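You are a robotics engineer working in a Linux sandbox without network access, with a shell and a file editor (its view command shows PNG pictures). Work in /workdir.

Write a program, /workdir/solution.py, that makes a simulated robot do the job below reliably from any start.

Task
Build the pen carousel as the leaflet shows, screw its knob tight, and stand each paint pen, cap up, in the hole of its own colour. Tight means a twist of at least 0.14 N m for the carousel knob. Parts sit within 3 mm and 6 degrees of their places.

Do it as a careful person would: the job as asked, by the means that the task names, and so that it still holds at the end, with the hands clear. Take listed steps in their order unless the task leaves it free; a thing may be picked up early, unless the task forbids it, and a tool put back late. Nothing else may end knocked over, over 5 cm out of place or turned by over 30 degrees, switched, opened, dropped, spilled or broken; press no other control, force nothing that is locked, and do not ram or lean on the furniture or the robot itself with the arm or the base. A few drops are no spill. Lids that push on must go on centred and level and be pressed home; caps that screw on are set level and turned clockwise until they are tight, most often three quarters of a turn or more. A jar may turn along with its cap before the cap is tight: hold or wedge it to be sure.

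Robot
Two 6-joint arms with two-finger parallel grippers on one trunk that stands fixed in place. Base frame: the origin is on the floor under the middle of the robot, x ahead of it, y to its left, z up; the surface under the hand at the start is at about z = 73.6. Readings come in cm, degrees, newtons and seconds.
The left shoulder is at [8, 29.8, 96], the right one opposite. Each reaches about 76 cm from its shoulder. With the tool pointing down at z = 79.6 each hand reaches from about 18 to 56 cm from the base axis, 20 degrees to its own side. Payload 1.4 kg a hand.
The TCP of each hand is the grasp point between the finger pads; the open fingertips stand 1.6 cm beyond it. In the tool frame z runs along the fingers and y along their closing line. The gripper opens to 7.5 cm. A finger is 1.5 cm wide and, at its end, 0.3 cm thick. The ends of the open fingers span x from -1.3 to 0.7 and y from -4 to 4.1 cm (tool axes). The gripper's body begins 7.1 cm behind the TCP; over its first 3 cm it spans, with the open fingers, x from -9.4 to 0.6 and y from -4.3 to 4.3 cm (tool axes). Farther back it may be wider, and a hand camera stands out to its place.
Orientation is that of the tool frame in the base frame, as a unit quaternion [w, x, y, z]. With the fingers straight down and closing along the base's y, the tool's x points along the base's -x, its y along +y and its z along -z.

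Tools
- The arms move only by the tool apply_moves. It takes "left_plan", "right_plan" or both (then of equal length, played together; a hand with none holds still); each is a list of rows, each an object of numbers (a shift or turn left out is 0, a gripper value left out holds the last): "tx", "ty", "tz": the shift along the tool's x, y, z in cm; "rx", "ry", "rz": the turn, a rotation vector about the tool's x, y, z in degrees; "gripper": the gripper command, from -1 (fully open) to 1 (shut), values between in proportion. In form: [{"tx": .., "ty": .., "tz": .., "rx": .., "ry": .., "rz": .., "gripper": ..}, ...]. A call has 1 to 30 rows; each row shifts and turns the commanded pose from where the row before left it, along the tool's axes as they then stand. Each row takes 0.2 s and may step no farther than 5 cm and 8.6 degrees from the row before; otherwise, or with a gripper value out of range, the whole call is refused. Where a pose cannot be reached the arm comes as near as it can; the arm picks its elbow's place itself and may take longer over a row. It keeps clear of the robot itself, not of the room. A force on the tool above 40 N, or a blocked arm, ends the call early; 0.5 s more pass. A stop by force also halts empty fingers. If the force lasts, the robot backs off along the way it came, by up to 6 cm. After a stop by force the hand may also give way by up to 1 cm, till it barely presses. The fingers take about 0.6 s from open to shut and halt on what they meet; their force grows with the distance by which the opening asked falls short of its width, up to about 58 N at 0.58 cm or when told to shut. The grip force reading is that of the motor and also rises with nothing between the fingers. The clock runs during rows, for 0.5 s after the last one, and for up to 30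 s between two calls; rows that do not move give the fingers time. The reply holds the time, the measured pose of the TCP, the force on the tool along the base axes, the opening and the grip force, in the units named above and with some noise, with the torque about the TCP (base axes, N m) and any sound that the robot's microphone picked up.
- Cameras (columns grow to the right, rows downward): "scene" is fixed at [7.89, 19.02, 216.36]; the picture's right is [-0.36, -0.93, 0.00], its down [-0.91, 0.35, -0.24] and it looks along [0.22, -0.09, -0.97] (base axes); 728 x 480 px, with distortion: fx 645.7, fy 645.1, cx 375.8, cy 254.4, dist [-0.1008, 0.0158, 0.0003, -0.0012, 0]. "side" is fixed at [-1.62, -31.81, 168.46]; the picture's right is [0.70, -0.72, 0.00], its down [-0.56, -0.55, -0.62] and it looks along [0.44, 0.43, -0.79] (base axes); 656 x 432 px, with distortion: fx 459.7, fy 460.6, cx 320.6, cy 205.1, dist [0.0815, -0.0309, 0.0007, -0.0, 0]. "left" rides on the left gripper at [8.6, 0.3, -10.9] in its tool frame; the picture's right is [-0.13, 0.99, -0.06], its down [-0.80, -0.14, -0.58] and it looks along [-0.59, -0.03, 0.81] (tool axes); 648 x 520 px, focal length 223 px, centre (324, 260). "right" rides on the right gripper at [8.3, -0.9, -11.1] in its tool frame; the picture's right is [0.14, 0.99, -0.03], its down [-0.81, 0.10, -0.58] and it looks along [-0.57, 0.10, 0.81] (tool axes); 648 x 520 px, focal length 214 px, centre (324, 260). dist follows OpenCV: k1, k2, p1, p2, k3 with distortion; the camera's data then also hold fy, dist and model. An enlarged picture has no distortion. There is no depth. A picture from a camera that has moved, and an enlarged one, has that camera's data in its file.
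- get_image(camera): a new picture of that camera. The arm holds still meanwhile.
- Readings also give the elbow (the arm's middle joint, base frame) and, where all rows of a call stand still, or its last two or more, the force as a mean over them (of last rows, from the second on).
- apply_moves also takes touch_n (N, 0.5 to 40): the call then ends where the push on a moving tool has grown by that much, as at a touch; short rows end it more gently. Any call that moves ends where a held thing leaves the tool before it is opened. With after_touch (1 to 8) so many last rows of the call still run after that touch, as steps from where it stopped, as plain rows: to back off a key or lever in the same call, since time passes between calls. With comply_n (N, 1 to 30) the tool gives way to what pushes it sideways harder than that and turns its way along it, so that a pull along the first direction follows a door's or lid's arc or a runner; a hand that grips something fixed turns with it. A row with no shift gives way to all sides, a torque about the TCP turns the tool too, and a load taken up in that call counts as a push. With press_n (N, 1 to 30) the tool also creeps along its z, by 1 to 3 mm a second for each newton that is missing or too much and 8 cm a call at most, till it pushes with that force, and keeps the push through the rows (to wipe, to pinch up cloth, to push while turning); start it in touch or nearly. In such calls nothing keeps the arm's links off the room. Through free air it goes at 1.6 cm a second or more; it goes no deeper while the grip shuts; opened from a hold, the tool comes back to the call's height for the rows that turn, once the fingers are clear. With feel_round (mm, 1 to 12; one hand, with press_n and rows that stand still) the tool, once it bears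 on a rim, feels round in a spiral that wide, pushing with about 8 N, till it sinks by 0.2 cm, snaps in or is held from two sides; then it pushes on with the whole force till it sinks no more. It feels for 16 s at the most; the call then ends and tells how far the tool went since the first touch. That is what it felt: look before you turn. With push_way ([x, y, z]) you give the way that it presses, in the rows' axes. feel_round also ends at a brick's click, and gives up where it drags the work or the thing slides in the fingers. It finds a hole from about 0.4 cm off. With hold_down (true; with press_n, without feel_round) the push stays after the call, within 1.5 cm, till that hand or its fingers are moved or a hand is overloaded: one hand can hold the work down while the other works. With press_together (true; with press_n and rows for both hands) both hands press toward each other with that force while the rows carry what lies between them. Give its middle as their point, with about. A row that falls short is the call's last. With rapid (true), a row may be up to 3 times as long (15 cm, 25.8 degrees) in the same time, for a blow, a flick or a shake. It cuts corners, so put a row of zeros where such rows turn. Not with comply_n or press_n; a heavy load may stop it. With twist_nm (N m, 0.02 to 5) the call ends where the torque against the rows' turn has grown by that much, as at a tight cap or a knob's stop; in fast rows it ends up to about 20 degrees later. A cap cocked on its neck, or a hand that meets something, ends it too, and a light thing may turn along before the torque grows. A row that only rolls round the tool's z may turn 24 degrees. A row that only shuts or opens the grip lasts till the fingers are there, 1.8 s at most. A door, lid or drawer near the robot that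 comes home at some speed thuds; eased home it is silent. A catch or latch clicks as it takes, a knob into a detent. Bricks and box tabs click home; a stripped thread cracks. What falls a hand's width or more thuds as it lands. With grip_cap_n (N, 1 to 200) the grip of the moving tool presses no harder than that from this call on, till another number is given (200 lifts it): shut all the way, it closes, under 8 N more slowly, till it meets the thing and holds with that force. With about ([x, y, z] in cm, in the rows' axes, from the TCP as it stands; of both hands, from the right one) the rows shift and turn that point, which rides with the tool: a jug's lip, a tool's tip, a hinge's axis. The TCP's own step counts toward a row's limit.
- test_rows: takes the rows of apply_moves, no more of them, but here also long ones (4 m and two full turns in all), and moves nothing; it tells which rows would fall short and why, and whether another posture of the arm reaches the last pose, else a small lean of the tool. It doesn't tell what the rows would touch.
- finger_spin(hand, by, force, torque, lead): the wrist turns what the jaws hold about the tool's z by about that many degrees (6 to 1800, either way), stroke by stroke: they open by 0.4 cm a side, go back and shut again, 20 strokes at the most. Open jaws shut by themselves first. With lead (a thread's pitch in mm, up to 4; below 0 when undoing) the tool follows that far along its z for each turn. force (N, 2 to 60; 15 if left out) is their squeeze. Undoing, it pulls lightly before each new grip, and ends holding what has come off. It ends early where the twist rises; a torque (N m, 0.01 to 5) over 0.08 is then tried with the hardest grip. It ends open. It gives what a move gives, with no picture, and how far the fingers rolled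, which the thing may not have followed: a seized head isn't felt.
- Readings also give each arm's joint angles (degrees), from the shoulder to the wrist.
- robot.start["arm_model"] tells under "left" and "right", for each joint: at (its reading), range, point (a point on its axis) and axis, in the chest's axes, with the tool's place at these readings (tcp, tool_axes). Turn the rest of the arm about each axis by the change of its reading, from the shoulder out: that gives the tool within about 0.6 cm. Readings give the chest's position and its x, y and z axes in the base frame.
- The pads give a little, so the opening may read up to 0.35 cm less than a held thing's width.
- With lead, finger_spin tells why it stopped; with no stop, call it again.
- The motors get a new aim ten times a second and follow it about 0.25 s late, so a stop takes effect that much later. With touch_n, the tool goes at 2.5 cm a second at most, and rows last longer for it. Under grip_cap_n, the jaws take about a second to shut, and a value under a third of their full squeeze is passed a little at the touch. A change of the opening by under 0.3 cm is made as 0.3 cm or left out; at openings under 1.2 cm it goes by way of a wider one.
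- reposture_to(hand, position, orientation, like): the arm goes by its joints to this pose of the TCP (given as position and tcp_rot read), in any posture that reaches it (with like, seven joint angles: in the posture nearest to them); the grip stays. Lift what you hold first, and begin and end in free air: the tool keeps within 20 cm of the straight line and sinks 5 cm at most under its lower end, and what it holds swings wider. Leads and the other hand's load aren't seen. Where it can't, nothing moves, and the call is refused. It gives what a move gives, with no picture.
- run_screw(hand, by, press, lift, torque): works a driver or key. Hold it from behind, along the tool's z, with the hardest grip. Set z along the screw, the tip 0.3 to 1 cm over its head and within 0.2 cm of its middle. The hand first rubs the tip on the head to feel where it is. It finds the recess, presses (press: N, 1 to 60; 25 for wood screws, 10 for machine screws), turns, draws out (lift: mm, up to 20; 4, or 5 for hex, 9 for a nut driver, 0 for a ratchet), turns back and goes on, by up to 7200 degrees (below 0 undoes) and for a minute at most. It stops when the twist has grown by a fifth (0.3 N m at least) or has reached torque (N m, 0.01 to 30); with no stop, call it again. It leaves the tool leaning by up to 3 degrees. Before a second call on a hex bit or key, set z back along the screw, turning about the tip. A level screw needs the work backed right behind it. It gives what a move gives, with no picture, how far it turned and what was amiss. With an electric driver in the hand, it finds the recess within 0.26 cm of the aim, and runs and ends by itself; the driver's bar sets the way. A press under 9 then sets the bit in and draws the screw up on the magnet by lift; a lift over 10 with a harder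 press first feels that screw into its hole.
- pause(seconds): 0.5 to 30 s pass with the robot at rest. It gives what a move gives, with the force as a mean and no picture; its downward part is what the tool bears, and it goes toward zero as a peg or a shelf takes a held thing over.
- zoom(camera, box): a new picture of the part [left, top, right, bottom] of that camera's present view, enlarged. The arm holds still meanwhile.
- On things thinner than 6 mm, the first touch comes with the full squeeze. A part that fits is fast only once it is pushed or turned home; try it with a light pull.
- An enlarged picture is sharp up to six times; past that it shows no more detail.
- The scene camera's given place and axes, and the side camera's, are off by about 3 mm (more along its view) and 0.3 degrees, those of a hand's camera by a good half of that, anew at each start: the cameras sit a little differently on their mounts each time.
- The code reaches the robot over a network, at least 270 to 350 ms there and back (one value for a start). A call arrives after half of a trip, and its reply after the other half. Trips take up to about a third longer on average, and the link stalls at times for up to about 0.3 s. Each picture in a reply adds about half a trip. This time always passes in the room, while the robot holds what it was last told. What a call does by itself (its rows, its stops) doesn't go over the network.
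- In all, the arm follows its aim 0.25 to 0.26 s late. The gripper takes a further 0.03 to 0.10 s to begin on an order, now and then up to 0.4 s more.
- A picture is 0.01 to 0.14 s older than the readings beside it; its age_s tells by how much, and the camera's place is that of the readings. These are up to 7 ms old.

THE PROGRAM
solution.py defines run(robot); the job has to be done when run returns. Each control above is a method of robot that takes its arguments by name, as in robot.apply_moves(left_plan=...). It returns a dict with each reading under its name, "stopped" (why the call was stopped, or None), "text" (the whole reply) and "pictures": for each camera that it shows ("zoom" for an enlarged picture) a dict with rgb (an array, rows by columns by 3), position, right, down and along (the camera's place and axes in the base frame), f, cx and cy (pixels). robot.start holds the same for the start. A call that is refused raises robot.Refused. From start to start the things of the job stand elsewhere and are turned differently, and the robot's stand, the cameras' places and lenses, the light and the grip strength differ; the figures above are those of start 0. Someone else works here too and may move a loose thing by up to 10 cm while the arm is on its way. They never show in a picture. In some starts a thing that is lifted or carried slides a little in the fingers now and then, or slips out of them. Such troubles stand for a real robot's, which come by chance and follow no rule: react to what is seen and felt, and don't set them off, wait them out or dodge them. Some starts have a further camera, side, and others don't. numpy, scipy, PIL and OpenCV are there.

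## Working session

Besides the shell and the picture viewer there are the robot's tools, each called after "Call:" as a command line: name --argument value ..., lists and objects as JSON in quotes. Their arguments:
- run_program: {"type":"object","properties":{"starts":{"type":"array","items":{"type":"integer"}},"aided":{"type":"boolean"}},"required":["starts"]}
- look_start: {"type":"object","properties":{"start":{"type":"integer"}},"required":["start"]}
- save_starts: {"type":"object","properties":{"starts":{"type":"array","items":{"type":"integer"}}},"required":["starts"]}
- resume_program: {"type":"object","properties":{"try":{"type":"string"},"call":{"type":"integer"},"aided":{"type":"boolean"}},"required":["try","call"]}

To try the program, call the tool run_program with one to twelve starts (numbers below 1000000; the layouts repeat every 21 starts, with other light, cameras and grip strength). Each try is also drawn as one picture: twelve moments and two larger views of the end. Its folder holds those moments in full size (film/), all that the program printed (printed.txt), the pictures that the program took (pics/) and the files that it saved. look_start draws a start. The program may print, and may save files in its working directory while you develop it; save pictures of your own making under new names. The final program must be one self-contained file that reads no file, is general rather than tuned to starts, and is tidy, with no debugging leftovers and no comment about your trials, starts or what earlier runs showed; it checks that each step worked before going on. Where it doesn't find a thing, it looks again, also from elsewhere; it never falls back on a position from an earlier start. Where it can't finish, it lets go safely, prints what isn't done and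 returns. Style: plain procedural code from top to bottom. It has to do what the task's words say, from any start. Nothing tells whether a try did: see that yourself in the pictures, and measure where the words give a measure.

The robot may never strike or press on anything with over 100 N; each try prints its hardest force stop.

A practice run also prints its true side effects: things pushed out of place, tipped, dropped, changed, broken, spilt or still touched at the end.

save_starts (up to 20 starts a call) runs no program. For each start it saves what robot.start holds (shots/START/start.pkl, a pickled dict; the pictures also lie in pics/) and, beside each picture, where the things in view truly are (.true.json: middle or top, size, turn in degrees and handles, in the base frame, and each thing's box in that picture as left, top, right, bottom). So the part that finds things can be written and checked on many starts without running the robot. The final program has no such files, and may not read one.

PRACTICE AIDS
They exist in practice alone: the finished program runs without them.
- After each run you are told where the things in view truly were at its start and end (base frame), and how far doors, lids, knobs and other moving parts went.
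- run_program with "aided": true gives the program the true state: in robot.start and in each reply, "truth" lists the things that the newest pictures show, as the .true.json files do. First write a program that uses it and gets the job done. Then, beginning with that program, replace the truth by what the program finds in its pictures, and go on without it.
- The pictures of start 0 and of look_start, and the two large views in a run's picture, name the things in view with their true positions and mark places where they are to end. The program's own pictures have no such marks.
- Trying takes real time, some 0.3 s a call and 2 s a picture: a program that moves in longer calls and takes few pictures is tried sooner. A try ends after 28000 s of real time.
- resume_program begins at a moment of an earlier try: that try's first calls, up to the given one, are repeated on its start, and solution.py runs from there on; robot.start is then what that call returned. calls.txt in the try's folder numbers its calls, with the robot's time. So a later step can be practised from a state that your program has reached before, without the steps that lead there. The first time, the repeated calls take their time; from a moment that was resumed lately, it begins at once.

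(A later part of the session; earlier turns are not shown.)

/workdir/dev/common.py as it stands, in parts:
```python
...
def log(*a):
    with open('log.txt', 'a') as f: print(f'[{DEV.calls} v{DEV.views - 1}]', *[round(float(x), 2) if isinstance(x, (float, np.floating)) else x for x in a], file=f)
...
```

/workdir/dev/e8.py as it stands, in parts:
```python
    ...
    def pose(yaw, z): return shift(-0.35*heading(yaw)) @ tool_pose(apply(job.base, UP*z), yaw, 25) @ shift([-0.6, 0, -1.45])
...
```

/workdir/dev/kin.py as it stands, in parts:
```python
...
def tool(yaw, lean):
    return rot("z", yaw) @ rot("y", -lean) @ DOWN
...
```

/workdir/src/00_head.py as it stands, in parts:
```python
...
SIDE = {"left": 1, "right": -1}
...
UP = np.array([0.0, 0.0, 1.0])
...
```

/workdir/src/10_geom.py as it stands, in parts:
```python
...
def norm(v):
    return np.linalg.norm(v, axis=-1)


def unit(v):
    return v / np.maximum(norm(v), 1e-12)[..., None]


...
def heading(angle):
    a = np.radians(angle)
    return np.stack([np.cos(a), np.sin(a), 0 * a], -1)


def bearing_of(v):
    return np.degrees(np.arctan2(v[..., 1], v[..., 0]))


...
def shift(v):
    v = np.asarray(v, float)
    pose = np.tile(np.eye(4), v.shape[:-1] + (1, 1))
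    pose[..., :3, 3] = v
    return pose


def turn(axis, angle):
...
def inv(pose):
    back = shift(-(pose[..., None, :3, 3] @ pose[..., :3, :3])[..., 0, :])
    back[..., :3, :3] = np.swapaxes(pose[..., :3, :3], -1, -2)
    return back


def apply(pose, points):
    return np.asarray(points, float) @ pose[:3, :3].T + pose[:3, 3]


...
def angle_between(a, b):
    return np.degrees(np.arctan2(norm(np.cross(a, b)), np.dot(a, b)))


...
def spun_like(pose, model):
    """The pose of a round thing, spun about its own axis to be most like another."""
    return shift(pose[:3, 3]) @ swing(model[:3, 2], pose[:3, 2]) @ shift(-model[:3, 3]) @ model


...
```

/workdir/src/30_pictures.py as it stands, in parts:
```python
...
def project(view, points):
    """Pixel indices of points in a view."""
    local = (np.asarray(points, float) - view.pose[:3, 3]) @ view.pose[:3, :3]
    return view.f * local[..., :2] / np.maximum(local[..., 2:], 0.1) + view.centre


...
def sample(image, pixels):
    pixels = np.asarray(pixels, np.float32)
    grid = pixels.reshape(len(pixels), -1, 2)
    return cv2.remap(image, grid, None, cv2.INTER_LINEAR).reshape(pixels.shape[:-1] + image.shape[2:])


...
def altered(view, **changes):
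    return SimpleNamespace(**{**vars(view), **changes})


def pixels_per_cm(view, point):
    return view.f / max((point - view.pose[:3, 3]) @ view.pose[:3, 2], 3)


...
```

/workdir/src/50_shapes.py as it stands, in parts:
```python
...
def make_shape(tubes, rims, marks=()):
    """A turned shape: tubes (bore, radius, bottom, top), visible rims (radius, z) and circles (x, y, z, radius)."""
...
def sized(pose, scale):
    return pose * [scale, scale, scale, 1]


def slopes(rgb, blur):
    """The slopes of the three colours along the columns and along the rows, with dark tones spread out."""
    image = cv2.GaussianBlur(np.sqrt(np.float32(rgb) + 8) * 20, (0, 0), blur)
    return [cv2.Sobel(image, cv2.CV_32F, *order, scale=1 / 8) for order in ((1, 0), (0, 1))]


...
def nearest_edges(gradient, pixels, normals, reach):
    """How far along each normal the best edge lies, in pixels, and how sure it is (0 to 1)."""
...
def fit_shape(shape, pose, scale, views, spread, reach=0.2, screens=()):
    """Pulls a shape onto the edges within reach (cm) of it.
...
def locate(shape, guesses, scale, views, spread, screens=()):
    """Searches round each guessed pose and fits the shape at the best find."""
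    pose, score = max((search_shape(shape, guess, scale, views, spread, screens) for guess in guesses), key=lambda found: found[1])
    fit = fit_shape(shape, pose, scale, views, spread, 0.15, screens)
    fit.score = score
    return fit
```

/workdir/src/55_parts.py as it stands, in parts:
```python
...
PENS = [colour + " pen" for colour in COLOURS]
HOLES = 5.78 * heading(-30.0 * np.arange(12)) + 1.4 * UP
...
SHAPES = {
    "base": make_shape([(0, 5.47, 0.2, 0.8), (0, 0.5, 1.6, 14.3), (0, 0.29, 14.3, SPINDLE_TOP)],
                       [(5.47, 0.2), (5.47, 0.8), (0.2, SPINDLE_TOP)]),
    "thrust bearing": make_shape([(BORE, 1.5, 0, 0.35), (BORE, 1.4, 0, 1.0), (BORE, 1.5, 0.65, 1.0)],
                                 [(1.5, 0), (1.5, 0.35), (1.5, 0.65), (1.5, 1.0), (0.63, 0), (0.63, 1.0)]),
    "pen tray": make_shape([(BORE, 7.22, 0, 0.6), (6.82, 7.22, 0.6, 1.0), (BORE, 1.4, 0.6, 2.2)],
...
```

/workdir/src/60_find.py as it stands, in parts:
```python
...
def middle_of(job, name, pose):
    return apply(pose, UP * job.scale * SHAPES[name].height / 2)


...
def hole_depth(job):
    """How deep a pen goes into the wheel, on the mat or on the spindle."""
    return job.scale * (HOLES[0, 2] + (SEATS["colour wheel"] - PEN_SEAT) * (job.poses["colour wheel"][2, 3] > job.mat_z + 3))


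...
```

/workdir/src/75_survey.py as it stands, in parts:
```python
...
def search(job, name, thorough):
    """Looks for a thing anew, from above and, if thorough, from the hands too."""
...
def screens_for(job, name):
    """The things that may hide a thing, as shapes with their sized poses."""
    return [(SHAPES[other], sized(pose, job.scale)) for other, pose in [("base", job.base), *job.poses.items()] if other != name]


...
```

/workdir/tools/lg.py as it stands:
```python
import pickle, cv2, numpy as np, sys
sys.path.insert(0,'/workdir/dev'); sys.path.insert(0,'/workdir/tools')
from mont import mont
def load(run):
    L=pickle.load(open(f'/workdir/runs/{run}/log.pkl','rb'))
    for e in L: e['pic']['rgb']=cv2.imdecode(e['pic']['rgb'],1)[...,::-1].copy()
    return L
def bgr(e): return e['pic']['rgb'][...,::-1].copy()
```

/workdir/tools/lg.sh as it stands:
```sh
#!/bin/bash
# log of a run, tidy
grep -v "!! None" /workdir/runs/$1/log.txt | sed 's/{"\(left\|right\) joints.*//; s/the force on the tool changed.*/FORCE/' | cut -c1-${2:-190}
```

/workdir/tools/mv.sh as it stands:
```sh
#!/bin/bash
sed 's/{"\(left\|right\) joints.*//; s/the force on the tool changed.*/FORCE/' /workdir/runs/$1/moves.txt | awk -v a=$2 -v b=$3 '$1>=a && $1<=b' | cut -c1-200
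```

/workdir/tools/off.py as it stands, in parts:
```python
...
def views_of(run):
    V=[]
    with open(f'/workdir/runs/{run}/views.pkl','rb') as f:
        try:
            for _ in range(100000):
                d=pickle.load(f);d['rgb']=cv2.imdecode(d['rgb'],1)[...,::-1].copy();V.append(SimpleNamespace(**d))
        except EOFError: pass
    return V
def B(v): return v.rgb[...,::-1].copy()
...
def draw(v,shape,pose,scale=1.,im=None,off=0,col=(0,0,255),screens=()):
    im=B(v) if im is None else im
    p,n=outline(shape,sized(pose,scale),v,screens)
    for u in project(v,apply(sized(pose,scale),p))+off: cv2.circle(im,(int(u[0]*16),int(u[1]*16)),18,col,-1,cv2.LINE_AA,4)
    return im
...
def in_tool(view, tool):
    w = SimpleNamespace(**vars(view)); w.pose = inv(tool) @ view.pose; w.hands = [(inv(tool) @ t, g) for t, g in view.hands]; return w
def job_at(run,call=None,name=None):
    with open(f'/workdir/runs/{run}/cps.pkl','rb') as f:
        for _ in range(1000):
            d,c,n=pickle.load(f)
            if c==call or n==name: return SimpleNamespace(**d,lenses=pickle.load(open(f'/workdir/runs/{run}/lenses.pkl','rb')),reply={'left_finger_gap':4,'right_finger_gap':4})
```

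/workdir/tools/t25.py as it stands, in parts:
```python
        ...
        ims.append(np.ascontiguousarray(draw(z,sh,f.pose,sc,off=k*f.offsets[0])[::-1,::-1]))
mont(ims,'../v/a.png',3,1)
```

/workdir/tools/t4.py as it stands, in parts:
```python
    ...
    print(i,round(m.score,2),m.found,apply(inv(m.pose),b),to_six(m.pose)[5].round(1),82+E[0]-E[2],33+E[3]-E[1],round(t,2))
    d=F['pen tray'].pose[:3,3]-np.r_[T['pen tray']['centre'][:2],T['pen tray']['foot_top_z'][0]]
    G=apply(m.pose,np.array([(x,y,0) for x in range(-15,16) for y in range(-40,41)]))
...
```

View /workdir/v/a.png

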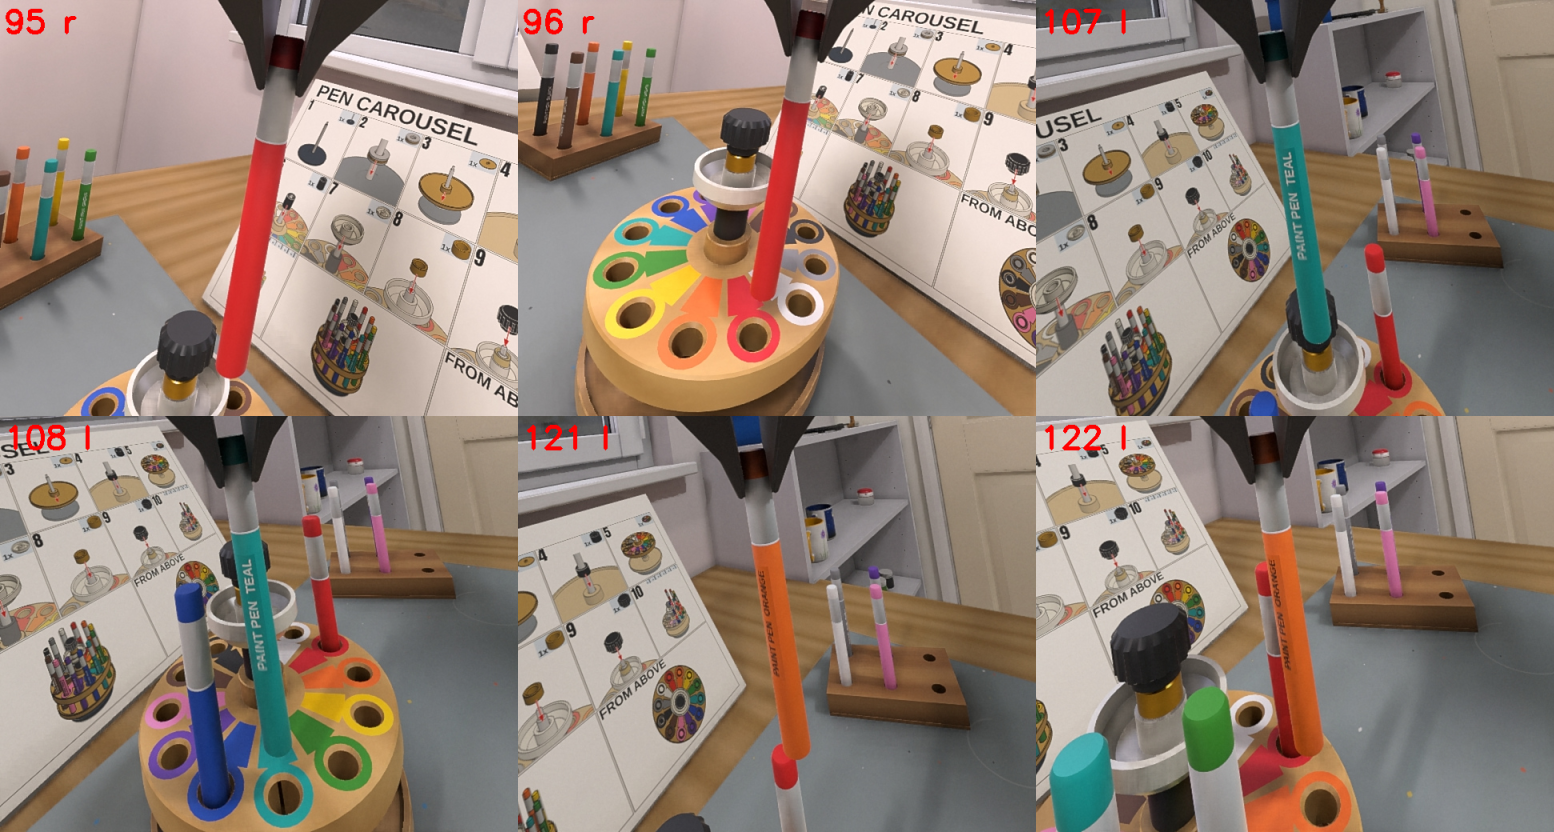

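```bash
cd /workdir/tools && export OPENBLAS_NUM_THREADS=1 && cat > t32.py <<'EOF'
from off import *
import off
run=sys.argv[1]; V=views_of(run); ims=[]
for a in sys.argv[2:]:
    name,i=a.split(':'); name+=' pen'; i=int(i)
    job=job_at(run,name=name); h=V[i].camera; hi=list(SIDE).index(h)
    # initial grip from the pick-up
    sh=SHAPES[name]
    v=V[i]; tool=v.hands[hi][0]; T=v.truth.get(name)
    wheel=job.poses['colour wheel']
    fw=locate(SHAPES['colour wheel'],[wheel],job.scale,[v],[0.1,0.1,0.05,0,0,1.5,0],screens_for(job,'colour wheel'))
    hole=apply(fw.pose,job.scale*HOLES[PENS.index(name)])
    guess=shift(hole+1.6*UP)
    vt=in_tool(v,tool); vt.hands=[(np.eye(4),1.7)]
    s2=altered(sh,pivot=11.8); g=inv(tool)@guess
    top=apply(g,11.8*job.scale*UP); g=shift([0,-top[1],0])@g
    f=locate(s2,[g],job.scale,[vt],[0.3,0.1,0.3,1,2,1,0])
    P=tool@f.pose
    f2=fit_shape(s2,f.pose,job.scale,[vt],[0.3,0.1,0.3,1,2,1,0.03],0.1)
    print(name,i,'scale %.3f -> %.3f'%(job.scale,f2.scale),f.found,'doubt',f.doubt,'foot-hole',P[:3,3]-hole,'tilt',round(angle_between(P[:3,2],UP),1),'grip pt',apply(f.pose,11.8*job.scale*UP), T and (T['tilt'],T['size'],T['foot_top_z'],middle_of(job,name,P)-T['centre']-(middle_of(job,'colour wheel',fw.pose)-v.truth['colour wheel']['centre'])))
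    for pt in (P[:3,3]-0.6*UP,apply(P,11.3*job.scale*UP)):
        c=project(v,pt); r=2.4*pixels_per_cm(v,pt); k=150/r
        M=np.array([[k,0,150-k*c[0]],[0,k,150-k*c[1]]])
        w=altered(v,rgb=cv2.warpAffine(v.rgb,M,(300,300),flags=cv2.INTER_CUBIC),f=v.f*k,centre=M@np.r_[v.centre,1])
        w.rgb=np.uint8(255*(w.rgb/255)**.6)
        im=draw(w,sh,P,job.scale); im=draw(w,SHAPES['colour wheel'],fw.pose,job.scale,im,col=(255,0,0)); ims.append(np.ascontiguousarray(im[::-1,::-1]))
cv2.imwrite('../v/a.png',np.vstack([np.hstack(ims[1::2]),np.hstack(ims[::2])]))
EOF
python3 t32.py 020_start50 red:96 teal:108 teal:110 green:116 orange:122
```

```text
red pen 96 scale 0.961 -> 0.961 [0.81] doubt [0.06 0.04 0.07 0.75 0.41 0.67 0.  ] foot-hole [ 0.06 -0.03  2.18] tilt 1.4 grip pt [ 0.23 -0.01  1.16] (0, [1.2, 1.2, 12.9], [84.3, 97.3], array([-0.01, -0.19, -0.11]))
teal pen 108 scale 0.961 -> 0.962 [0.64] doubt [0.05 0.04 0.08 0.75 0.4  0.67 0.  ] foot-hole [ 0.08 -0.18  1.77] tilt 2.2 grip pt [ 0.04 -0.02  1.54] (2, [1.2, 1.2, 12.9], [83.9, 96.9], array([ 0.06, -0.04, -0.12]))
teal pen 110 scale 0.961 -> 0.961 [0.69] doubt [0.05 0.04 0.07 0.78 0.38 0.63 0.  ] foot-hole [-0.2   0.34  1.77] tilt 0.8 grip pt [ 0.05 -0.04  1.52] (0, [1.2, 1.2, 12.9], [83.9, 96.8], array([ 0.08,  0.02, -0.11]))
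green pen 116 scale 0.961 -> 0.962 [0.68] doubt [0.05 0.04 0.07 0.8  0.39 0.6  0.  ] foot-hole [0.12 0.09 1.66] tilt 0.4 grip pt [-0.06 -0.01  1.51] (0, [1.2, 1.2, 12.9], [83.8, 96.7], array([ 0.04,  0.04, -0.1 ]))
orange pen 122 scale 0.961 -> 0.965 [0.6] doubt [0.06 0.04 0.08 0.74 0.44 0.68 0.  ] foot-hole [ 0.38 -0.29  1.93] tilt 1.5 grip pt [ 0.17 -0.04  1.52] (2, [1.2, 1.2, 12.9], [84.0, 97.0], array([ 0.01,  0.02, -0.04]))
```

View /workdir/v/a.png

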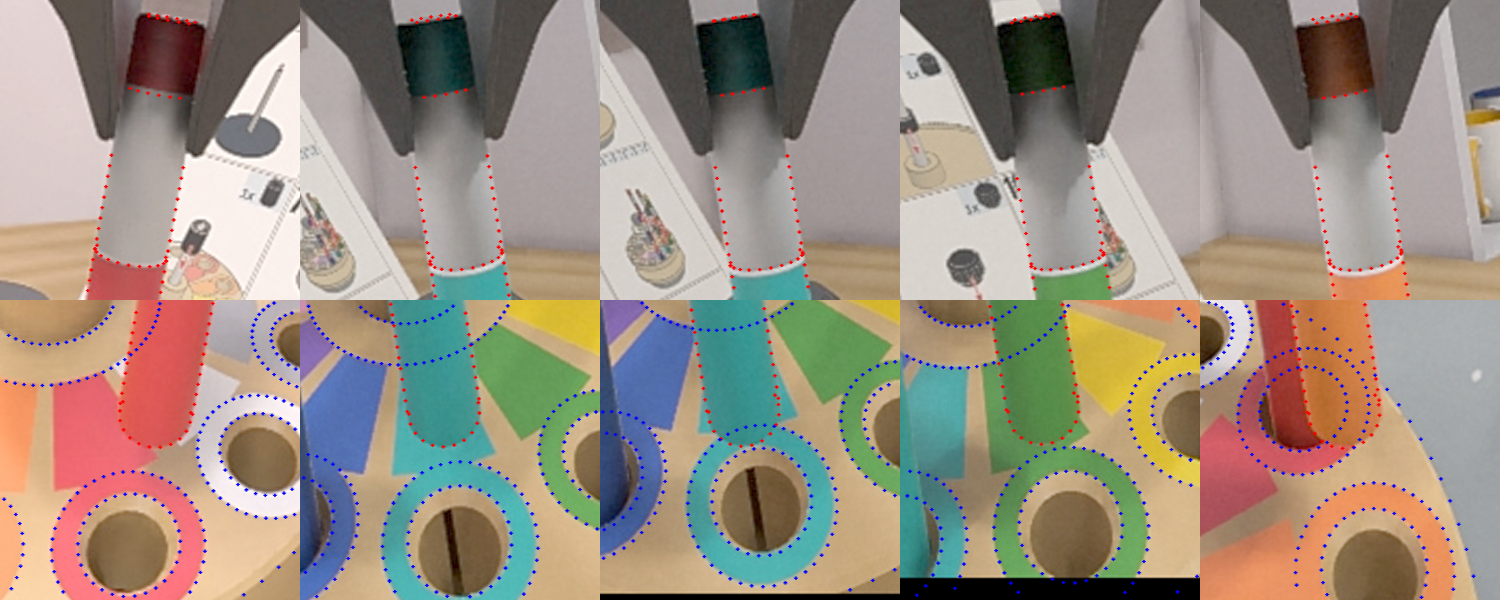

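```bash
cd /workdir && tools/mv.sh 020_start42 380 860 | grep -B1 "touch_n': 5" | grep -v '^--' | sed "s/{'touch_n': \([0-9]\)}/t\1/; s/ M \[[^]]*\]//; s/gap [0-9. ]*//; s/\] lag/]/" | awk '{$5="";$6="";$7=""; print}' | head -48; tools/mv.sh 020_start42 444 450 | cut -c1-260; tools/lg.sh 020_start50 | awk '/^\[8[2-6]/' | head -30
```

```text
397 r 1 t6    [ 0.28 -0.32 -0.45] F [0.6, -0.1, 0.2] [-0.09 0. -0.04]
398 r 3 t5    [ 0.18 -0.29 -0.63] F [-0.4, 0.3, 0.0] [0.05 0.05 4.25]
399 r 5 t5    [ 0.29 -0.36 -0.62] F [-1.1, -0.8, 0.5] [-0.08 0.1 2.42]
400 r 7 t5    [ 0.21 -0.27 -0.52] F [-0.2, 0.1, -0.4] [ 0.14 -0.14 -0.1 ]
421 r 1 t6    [ 0.28 -0.25 -0.47] F [-0.7, 0.4, -0.6] [-0.02 0.04 -0.01]
422 r 3 t5    [ 0.17 -0.3 -0.76] F [0.6, -0.4, 0.6] [0.17 0.14 4.39]
423 r 5 t5    [-0.2 -0.94 -2.4 ] F [-0.1, -0.5, 4.1] [0.79 1.35 4.26]
431 r 1 t6    [-0.03 0.02 -0.43] F [0.0, -0.2, 0.4] [ 0. -0.02 0.06]
432 r 3 t5    [-0.03 -0.05 -0.56] F [-1.0, -0.9, 0.1] [0.07 0.11 4.31]
433 r 5 t5    [ 0.01 -0.11 -0.41] F [-0.8, -0.2, -0.3] [-0.01 0.13 2.34]
434 r 6 t5    [ 0.01 -0.08 -0.42] F [0.8, 0.1, -0.6] [0.02 0.11 0.02]
675 l 1 t6    [-0.1 -0.25 -0.34] F [0.3, -0.1, 0.4] [0.02 0.01 0.13]
676 l 3 t5    [-0.16 -0.24 -0.4 ] F [-0.8, 0.2, 0.8] [0.13 0.06 4.29]
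677 l 5 t5    [-0.08 -0.25 -0.3 ] F [0.8, 0.0, 0.1] [0.03 0.03 2.39]
678 l 6 t5    [-0.11 -0.27 -0.29] F [-1.4, 0.6, -0.7] [ 0.01 0.04 -0.02]
697 l 1 t6    [-0.17 -0.32 -0.2 ] F [-0.5, -0.3, -0.4] [ 0.03 0.11 -0.06]
698 l 3 t5    [-0.2 -0.25 -0.42] F [0.5, 0.1, -0.1] [ 0.11 -0.01 4.26]
699 l 5 t5    [-0.19 -0.2 -0.38] F [1.0, -0.2, 0.1] [ 0.09 -0.04 2.43]
700 l 7 t5    [-0.24 -0.3 -0.35] F [-1.6, 0.0, 0.0] [ 0.14 0.06 -0.03]
719 l 1 t6    [-0.03 -0.12 -0.37] F [-0.3, 0.8, 0.2] [ 0.03 -0.04 0.06]
720 l 3 t5    [-0.11 -0.08 -0.46] F [-0.3, 0.4, 0.5] [ 0.1 -0.09 4.26]
721 l 5 t5    [-0.13 -0.18 -0.22] F [0.0, 0.4, 0.0] [ 0.12 -0.01 2.21]
722 l 6 t5    [-0.07 -0.16 -0.41] F [0.6, 0.8, 0.0] [ 0.01 -0.08 0.19]
744 r 1 t6    [ 0.12 -0. 0.02] F [2.1, 0.7, 0.8] [-0.06 0.03 0.06]
745 r 3 t5    [ 0.08 -0.01 -0.15] F [0.0, 0.0, -0.9] [0.02 0.09 3.73]
746 r 5 t5    [ 0.07 0.06 -0.24] F [-1.8, -2.3, 0.0] [0.04 0.04 2.02]
747 r 6 t5    [ 0.08 0.04 -0.31] F [-0.8, 0.4, 1.1] [0.02 0.06 0.06]
769 l 1 t6    [-0.04 -0.16 -0.25] F [-0.4, 0.3, 1.0] [-0.08 0.02 0.06]
770 l 3 t5    [-0.06 -0.14 -0.2 ] F [-0.1, 0.2, 0.8] [-0.02 0.01 4.11]
771 l 5 t5    [-0.05 -0.26 -0.24] F [-0.1, 0.9, 0.9] [-0.03 0.14 2.34]
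772 l 6 t5    [-0.02 -0.17 -0.29] F [-0.8, 0.4, 0.9] [-0.11 -0.08 0.06]
794 r 2 t6    [ 0.14 0.08 -0.23] F [0.4, 0.2, 0.7] [-0.05 -0.03 0.09]
795 r 3 t5    [ 0.02 0.07 -0.33] F [0.3, 0.8, 0.6] [0.1 0.02 2.5 ]
796 r 5 t5    [ 0.06 -0.02 -0.21] F [0.8, -0.5, 0.2] [-0.02 0.16 0.57]
797 r 2 t5    [ 0.05 0.07 -0.15] F [-0.4, -0.3, 0.0] [ 0.04 -0.02 -0.06]
819 l 1 t6    [-0.01 -0.16 -0.32] F [1.1, 0.2, -0.2] [ 0.1 -0.06 0.07]
820 l 3 t5    [ 0.01 -0.33 -0.24] F [0.3, -0.5, 0.1] [0.06 0.13 4.1 ]
821 l 5 t5    [-0.04 -0.19 -0.28] F [-0.5, 0.1, 0.5] [ 0.07 -0.16 2.33]
822 l 6 t5    [-0.04 -0.15 -0.29] F [-0.4, 0.1, 0.1] [ 0.1 -0.08 0.01]
842 l 1 t6    [-0.04 -0.28 -0.19] F [0.9, -0.5, -0.2] [-0.04 0.03 -0.11]
843 l 3 t5    [ 0.02 -0.29 -0.22] F [-0.4, -0.2, -0.1] [-0.09 0.07 3.42]
844 l 5 t5    [-0.04 -0.3 -0.31] F [-1.0, 0.2, 0.7] [-0.03 0.1 1.71]
845 l 5 t5    [-0.05 -0.28 -0.46] F [-0.2, 1.1, -0.9] [-0. 0.04 0.15]
444 r 1 {'touch_n': 6} [39.44, -22.45, 87.75] lag [-0.02 -0.19 -0.32] F [-0.2, 0.3, -0.6] M [0.0, 0.0, -0.01] gap 3.16 0.0 [0.01 0.03 0.15]  
445 r 2 {'grip_cap_n': 20} [39.34, -22.52, 87.56] lag [ 0.08 -0.12 -0.13] F [0.03, 0.04, -0.02] M [0.03, 0.02, 0.01] gap 1.15 21.5   
446 r 6  [39.2, -22.48, 91.37] lag [ 0.22 -0.18  0.1 ] F [0.1, -0.7, -0.3] M [0.03, 0.01, 0.0] gap 1.15 21.5   
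448 r 21  [43.81, -6.59, 107.39] lag [-1.3  12.03 -0.36] F [-1.5, -1.3, -1.5] M [0.01, -0.01, 0.0] gap 0.0 0.0  stopped in row 15 (right hand): the held thing left the tool; the commanded pose is now 
449 r 2  [43.84, -6.62, 107.36] lag [-0.03  0.03  0.03] F [0.24, 0.13, 0.08] M [-0.03, 0.04, 0.03] gap 1.01 0.0   
450 r 3  [43.68, -6.76, 112.37] lag [0.14 0.09 0.01] F [0.3, -0.8, -0.5] M [0.01, -0.02, 0.01] gap 1.01 0.1   
[820 v205]   !! stopped in row 8 (right hand): FORCE
[821 v206]   grip [0.88 0.9  0.9 ] [17.2 17.6 17.7] moved [-0.02  0.06 -0.04] [ 0.82 -0.2   1.2 ] gap 1.12 truth d[-0.46  0.56 -0.37] tilt 5
[821 v206]   sighted colour wheel r [0.3] moved [ 0.13 -0.26  0.05] [ 0.03 -0.03 -4.55] truth d[-0.45  0.   -0.06] tilt 0
[821 v206]   STUCK 0 [ 0.92  2.21 11.41]
[824 v207]   grip [0.75 0.75 0.75] [24.9 25.6 25.1] moved [-0.01 -0.07  0.04] [1.2  0.43 0.91] gap 1.12 truth d[-0.36  0.38 -0.34] tilt 1
[825 v207]   !! stopped in row 8 (right hand): FORCE
[826 v208]   grip [0.84 0.83 0.84] [17.8 17.7 17.8] moved [-0.09  0.02 -0.13] [-0.01  0.23  0.4 ] gap 1.12 truth d[-0.26  0.3  -0.42] tilt 4
[826 v208]   sighted colour wheel r [0.46] moved [ 0.02 -0.21 -0.02] [-0.01  0.    0.7 ] truth d[-0.56  0.06 -0.12] tilt 0
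[826 v208]   STUCK 0 [ 1.24  1.17 11.05]
[829 v209]   grip [0.79 0.8  0.81] [26.8 25.6 25.5] moved [-0.05 -0.11  0.12] [0.26 0.48 0.06] gap 1.12 truth d[-0.17  0.29 -0.34] tilt 2
[831 v210]   grip [0.76 0.77 0.78] [25.5 25.2 23.8] moved [ 0.   -0.01 -0.02] [-0.24  0.27 -0.31] gap 1.12 truth d[-0.28  0.29 -0.27] tilt 0
[831 v210]   sighted colour wheel r [0.4] moved [-0.12 -0.14  0.14] [ 0.01 -0.   -0.63] truth d[-0.71  0.12  0.08] tilt 0
[837 v210]   lowered 3 [0.16 0.34 0.05]
[840 v211]   sighted yellow pen r [0.8] moved [0.19 0.24 0.22] [-1.19  1.72 -0.01] truth d[-0.5   0.27 -0.22] tilt 0
[840 v211]  plan ('right', 55, 0.0, 1.3, 'colour wheel', array([51.05,  0.48, 76.83]))
[844 v213]   sighted yellow pen r [0.78 0.78] moved [-0.14 -0.01  0.07] [ 1.01 -0.27 -0.01] truth d[-0.64  0.26 -0.15] tilt 0
[850 v214]   sighted colour wheel s [0.36] moved [-0.37  0.25 -0.05] [ 0.01 -0.01 -0.87] truth d[-1.    0.51 -0.01] tilt 0
[850 v214]   wheel turned -0.87
[855 v214]   NO TRAVEL
[855 v214]   NO TRAVEL
[855 v214]   NO TRAVEL
[855 v214]   NO TRAVEL
[856 v214]   !! stopped in row 11 (right hand): FORCE
[859 v215]   UNSEEN yellow pen r [0.] moved [ 0.17 -0.03  0.51] [ 0.58 -1.66 -0.  ] truth d[-14.04 -47.38   6.58] tilt 90
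[861 v216]   UNSEEN yellow pen r [0.] moved [ 0.04 -0.18  0.09] [-0.05  0.01 -0.  ] truth d[-14.18 -47.53   6.16] tilt 90
[862 v216]   NO TRAVEL
[862 v216]  SEARCH yellow pen False False
[862 v216]   NO TRAVEL
[862 v216]  SEARCH yellow pen True False
[862 v216]   NO TRAVEL
```

```bash
cd /workdir && sed -n '/^84[89] /,/^862 /p' runs/020_start50/moves.txt | cut -c1-420; grep -n "^85[0-6]" runs/020_start50/calls.txt | cut -c1-300
```

```text
848 r 2 {'grip_cap_n': 20} [43.82, 6.63, 90.96] lag [0.16 0.48 0.19] F [-0.23, -0.2, 0.0] M [0.01, 0.01, -0.02] gap 1.12 20.7   
849 r 6  [43.72, 6.48, 94.31] lag [0.24 0.57 0.86] F [-1.3, -1.5, -0.1] M [0.0, -0.04, -0.01] gap 1.12 21.1   
851 r 2  [43.7, 6.46, 96.25] lag [0.25 0.55 0.93] F [0.4, -0.5, -0.9] M [0.02, 0.04, -0.01] gap 1.12 21.4   
852 r 2  [43.71, 6.56, 98.2] lag [0.23 0.41 0.99] F [-0.5, 0.3, 0.0] M [0.07, -0.04, 0.0] gap 1.12 20.7   
853 r 2  [43.77, 6.63, 100.37] lag [0.15 0.31 0.82] F [-0.5, -1.1, -0.4] M [0.01, -0.01, 0.04] gap 1.12 21.1   
854 r 28  [57.67, 19.06, 98.19] lag [-1.48 -0.81 -9.41] F [-0.2, -0.1, 9.3] M [-0.94, 0.34, 0.05] gap 1.12 21.0   
855 r 30  [56.91, 18.39, 99.64] lag [-10.28  -9.59   3.81] F [0.3, -0.2, -0.9] M [0.0, 0.04, -0.04] gap 1.12 20.9   {'right hand out of reach, approached as far as the arm can': 'row 7 (row 7: the arm is stretched; short by 0.5 cm and 1.0 degrees)'}
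856 r 30 {'touch_n': 5} [56.69, 18.32, 96.52] lag [  0.22   0.07 -11.84] F [-0.8, -1.4, 0.2] M [-0.08, -0.03, 0.0] gap 1.12 21.3  stopped in row 11 (right hand): the force on the tool changed by as much as was asked; the commanded pose now lies on the row's line, as far along as the tool got {'stopped in row 11 (right hand)': "the force on the tool changed by as much as was asked; the commanded pose now lies on the r
857 r 2  [56.7, 18.33, 96.73] lag [-0.01 -0.01 -0.21] F [-1.34, -0.95, -0.47] M [-0.02, -0.02, 0.0] gap 2.01 0.0   {'heard': 'thud'}
858 r 2  [56.76, 18.41, 100.0] lag [-0.12 -0.17  0.18] F [-2.1, -0.8, -0.3] M [0.06, -0.05, 0.03] gap 2.01 0.1   
860 r 1  [56.77, 18.27, 99.73] lag [-0.13 -0.03  0.45] F [-0.54, -0.49, -0.41] M [0.05, -0.01, -0.03] gap 2.01 0.1   
862 r 1  [56.77, 18.27, 99.74] lag [-0.13 -0.03  0.44] F [-0.84, -0.39, -0.03] M [0.0, 0.01, 0.06] gap 2.01 0.0   
850:850 1694.1 s zoom
851:851 1695.9 s apply_moves
852:852 1697.2 s apply_moves
853:853 1698.5 s apply_moves
854:854 1705.2 s apply_moves
855:855 1707.6 s apply_moves
856:856 1712.0 s apply_moves
```

```bash
cd /workdir/tools && export OPENBLAS_NUM_THREADS=1 && cat > t33.py <<'EOF'
from off import *
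ims=[]
for run,name,i in [('020_start50','red',93),('020_start50','teal',105),('020_start50','orange',119),('020_start50','yellow',131),('020_start42','teal',87),('020_start42','purple',272)]:
    name+=' pen';V=views_of(run);job=job_at(run,name=name);sh=SHAPES[name]
    # pose from the survey views (many viewpoints)
    S=[v for v in V[i-1:i+1]]
    P=job.poses[name]
    f=locate(sh,[P],job.scale,S,[0.35,0.35,0.2,.7,.7,0,0])
    out=[]
    for rims in ([(0.59,0),(0.606,12.3),(0.56,13.5)],):
        s2=make_shape([(0,0.606,0,13.5)],rims); f2=locate(s2,[P],job.scale,S,[0.35,0.35,0.2,.7,.7,0,0])
    T=V[i].truth[name]['centre']
    print(name,'prior',middle_of(job,name,P)-T,'fit',middle_of(job,name,f.pose)-T,'no 9.5',middle_of(job,name,f2.pose)-T, f.offsets.ravel())
    v=V[i]; Q=spun_like(f.pose,turn('z',bearing_of(v.pose[:3,3]-P[:3,3])))
    a,z=np.meshgrid(np.linspace(-100,100,200),np.arange(14,8.6,-0.008))
    pts=0.606*heading(np.clip(a,-88,88))+z[...,None]*UP; pts[...,1]=a/100*0.8; pts[...,0]=np.sqrt(np.maximum(0.606**2-pts[...,1]**2,0))
    im=np.uint8(255*(sample(B(v),project(v,apply(sized(Q,job.scale),pts)))/255)**.7)
    for zz in (9,9.5,10,12,12.3,13,13.5): y=int((14-zz)/0.008); cv2.line(im,(0,y),(25,y),(0,0,255)); cv2.putText(im,str(zz),(0,y-2),0,.4,(0,0,255))
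    ims.append(im)
cv2.imwrite('../v/a.png',np.hstack(ims))
EOF
python3 t33.py
```

```text
red pen prior [-0.82  0.46 -0.23] fit [-0.83  0.31 -0.14] no 9.5 [-0.69  0.31 -0.12] [ 0.07  1.06 -0.06 -0.84]
teal pen prior [-0.51  0.23 -0.35] fit [-0.74  0.22 -0.27] no 9.5 [-0.94  0.21 -0.29] [ 0.62  0.39 -0.54 -0.73]
orange pen prior [-0.52  0.29 -0.34] fit [-0.96  0.3  -0.27] no 9.5 [-0.93  0.3  -0.27] [-0.03  1.81  0.09 -1.59]
yellow pen prior [-0.46  0.3  -0.39] fit [-0.58  0.21 -0.36] no 9.5 [-0.62  0.21 -0.37] [ 0.02 -0.6  -0.03  0.37]
teal pen prior [-0.23 -0.29  0.13] fit [-0.01 -0.18  0.07] no 9.5 [-0.05 -0.18  0.07] [-1.24 -0.68  0.99  0.4 ]
purple pen prior [ 0.25 -0.44  0.08] fit [ 0.15 -0.56  0.12] no 9.5 [ 0.17 -0.56  0.12] [-0.69  0.39  0.69 -0.52]
```

View /workdir/v/a.png

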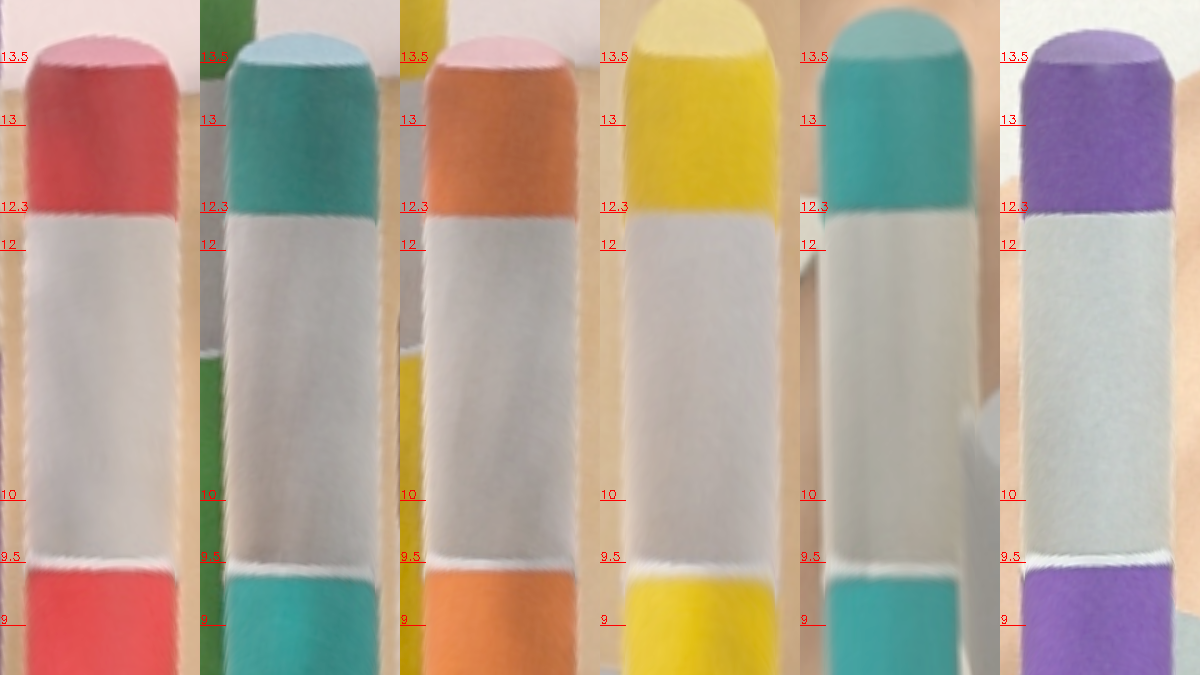

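```bash
cd /workdir/tools && export OPENBLAS_NUM_THREADS=1 && cat > t34.py <<'EOF'
from off import *
import re
ZS=np.array([4,5,6,7,8,9,9.3,9.8,10.2,10.8,11.4,12,12.5,12.8,13.1])
R=[]
for run,offs in (('020_start42',[0.1,-0.25,0.12]),('020_start50',[-0.55,0.26,-0.18])):
    V=views_of(run);job=job_at(run,name='survey')
    L=open(f'../runs/{run}/log.txt').read()
    for i,name in re.findall(r'v(\d+)\]\s+sighted (\w+ pen) \w \[[\d.]+ +[\d.]+ *\]',L):
        for v in V[int(i)-1:int(i)+1]:
            if name not in v.truth or v.truth[name]['tilt']>0: continue
            c=np.array(v.truth[name]['centre'])+offs; P=shift(c-6.75*job.scale*UP)
            side=unit(np.cross(c-v.pose[:3,3],UP)); g=slopes(v.rgb,1.0); row=[]
            for z in ZS:
                pts=apply(P,np.outer((z+np.linspace(-.1,.1,5))*job.scale,UP)); e=[]
                for s in (1,-1):
                    p=project(v,pts+s*0.59*job.scale*side); q=project(v,pts+s*(0.59*job.scale+0.01)*side); k=norm(q-p).mean()*100
                    m,su=nearest_edges(g,p,unit(q-p),0.25*k); e.append(np.median(m)/k/job.scale+0.59 if su.mean()>.5 else np.nan)
                row.append(np.mean(e))
            R.append(row)
R=np.array(R);np.set_printoptions(precision=3);print(len(R));print(ZS);print(np.nanmedian(R,0));print(np.nanmedian(R/np.nanmedian(R[:,:6],1)[:,None],0))
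EOF
python3 t34.py 2>/dev/null
```

```text
38
[ 4.   5.   6.   7.   8.   9.   9.3  9.8 10.2 10.8 11.4 12.  12.5 12.8 13.1]
[0.611 0.615 0.61  0.611 0.615 0.62  0.628 0.64  0.637 0.644 0.642 0.627 0.607 0.61  0.612]
[0.996 0.998 0.998 1.001 1.001 1.009 1.039 1.04  1.038 1.045 1.041 1.024 0.992 0.998 0.997]
```

```bash
cd /workdir/tools && export OPENBLAS_NUM_THREADS=1 && cat > t35.py <<'EOF'
from off import *
import re
cases=[]
for run,last in (('020_start42',300),('020_start50',123)):
    V=views_of(run); L=open(f'../runs/{run}/log.txt').read().split('\n'); name=None
    for l in L:
        m=re.search(r'BRING (\w+ pen)',l)
        if m: name=m[1]
        m=re.search(r'v(\d+)\]\s+sighted colour wheel [lr]',l)
        if m and name and int(m[1])<last and name in V[int(m[1])].truth:
            v=V[int(m[1])];job=job_at(run,name=name);tool=v.hands[list(SIDE).index(v.camera)][0]
            fw=locate(SHAPES['colour wheel'],[job.poses['colour wheel']],job.scale,[v],[0.1,0.1,0.05,0,0,2.5,0],screens_for(job,'colour wheel'))
            hole=apply(fw.pose,job.scale*HOLES[PENS.index(name)]); g=inv(tool)@shift(hole+1.7*UP); g=shift([0,-apply(g,11.8*job.scale*UP)[1],0])@g
            vt=in_tool(v,tool); vt.hands=[(np.eye(4),1.7)]
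            true=np.array(v.truth[name]['centre'])+middle_of(job,'colour wheel',fw.pose)-v.truth['colour wheel']['centre']
            cases.append((job,name,vt,tool,g,true))
print(len(cases))
rng=np.random.default_rng(1)
for label,tubes,rims in [('now',[(0,.606,0,13.5)],[(0.59,0),(.606,9.5),(.606,12.3),(.56,13.5)]),
    ('none',[(0,.606,0,13.5)],[(0.59,0),(.606,12.3),(.56,13.5)]),
    ('9.42',[(0,.606,0,13.5)],[(0.59,0),(.606,9.42),(.606,12.3),(.56,13.5)]),
    ('9.42 cap',[(0,.606,0,9.4),(0,.625,9.4,12.3),(0,.6,12.3,13.5)],[(0.59,0),(.606,9.42),(.606,12.3),(.56,13.5)]),
    ('9.5 small top',[(0,.606,0,13.5)],[(0.59,0),(.606,9.5),(.55,12.3),(.5,13.5)]),
    ('9.47 up',[(0,.606,0,13.5)],[(0.59,0),(.606,9.47),(.606,12.37),(.5,13.5)]),]:
    sh=altered(make_shape(tubes,rims),pivot=11.8); E=[]
    for job,name,vt,tool,g,true in cases:
        feet=[]
        for k in range(3):
            f=locate(sh,[shift(rng.normal(0,.12,3)*[1,0,1])@g],job.scale,[vt],[0.3,0.1,0.3,.7,2,.7,0]); P=tool@f.pose; feet.append(P[:3,3])
        fwd=unit((P[:3,3]-(tool@vt.pose)[:3,3])*[1,1,0]); d=middle_of(job,name,P)-true
        E.append([d@fwd,d@np.cross(UP,fwd),d[2],f.found[0],np.ptp(np.array(feet)@fwd)])
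    E=np.array(E); print(label,'mean',E.mean(0),'sd',E.std(0),'max',abs(E).max(0))
EOF
python3 t35.py 2>&1 | tail
```

```text
16
now mean [ 0.02  0.03 -0.11  0.69  0.02] sd [0.08 0.07 0.04 0.08 0.05] max [0.17 0.13 0.17 0.86 0.23]
none mean [ 0.1   0.03 -0.12  0.7   0.05] sd [0.13 0.07 0.03 0.09 0.15] max [0.36 0.14 0.17 0.88 0.63]
9.42 mean [ 0.08  0.03 -0.11  0.69  0.07] sd [0.15 0.07 0.05 0.08 0.16] max [0.34 0.13 0.2  0.84 0.58]
9.42 cap mean [ 0.03  0.03 -0.11  0.7   0.03] sd [0.14 0.07 0.04 0.07 0.08] max [0.32 0.13 0.17 0.83 0.33]
9.5 small top mean [-0.04  0.03 -0.09  0.71  0.08] sd [0.15 0.07 0.06 0.08 0.24] max [0.36 0.13 0.17 0.87 1.01]
9.47 up mean [-0.08  0.03 -0.1   0.7   0.05] sd [0.15 0.07 0.05 0.08 0.11] max [0.28 0.13 0.16 0.85 0.36]
```

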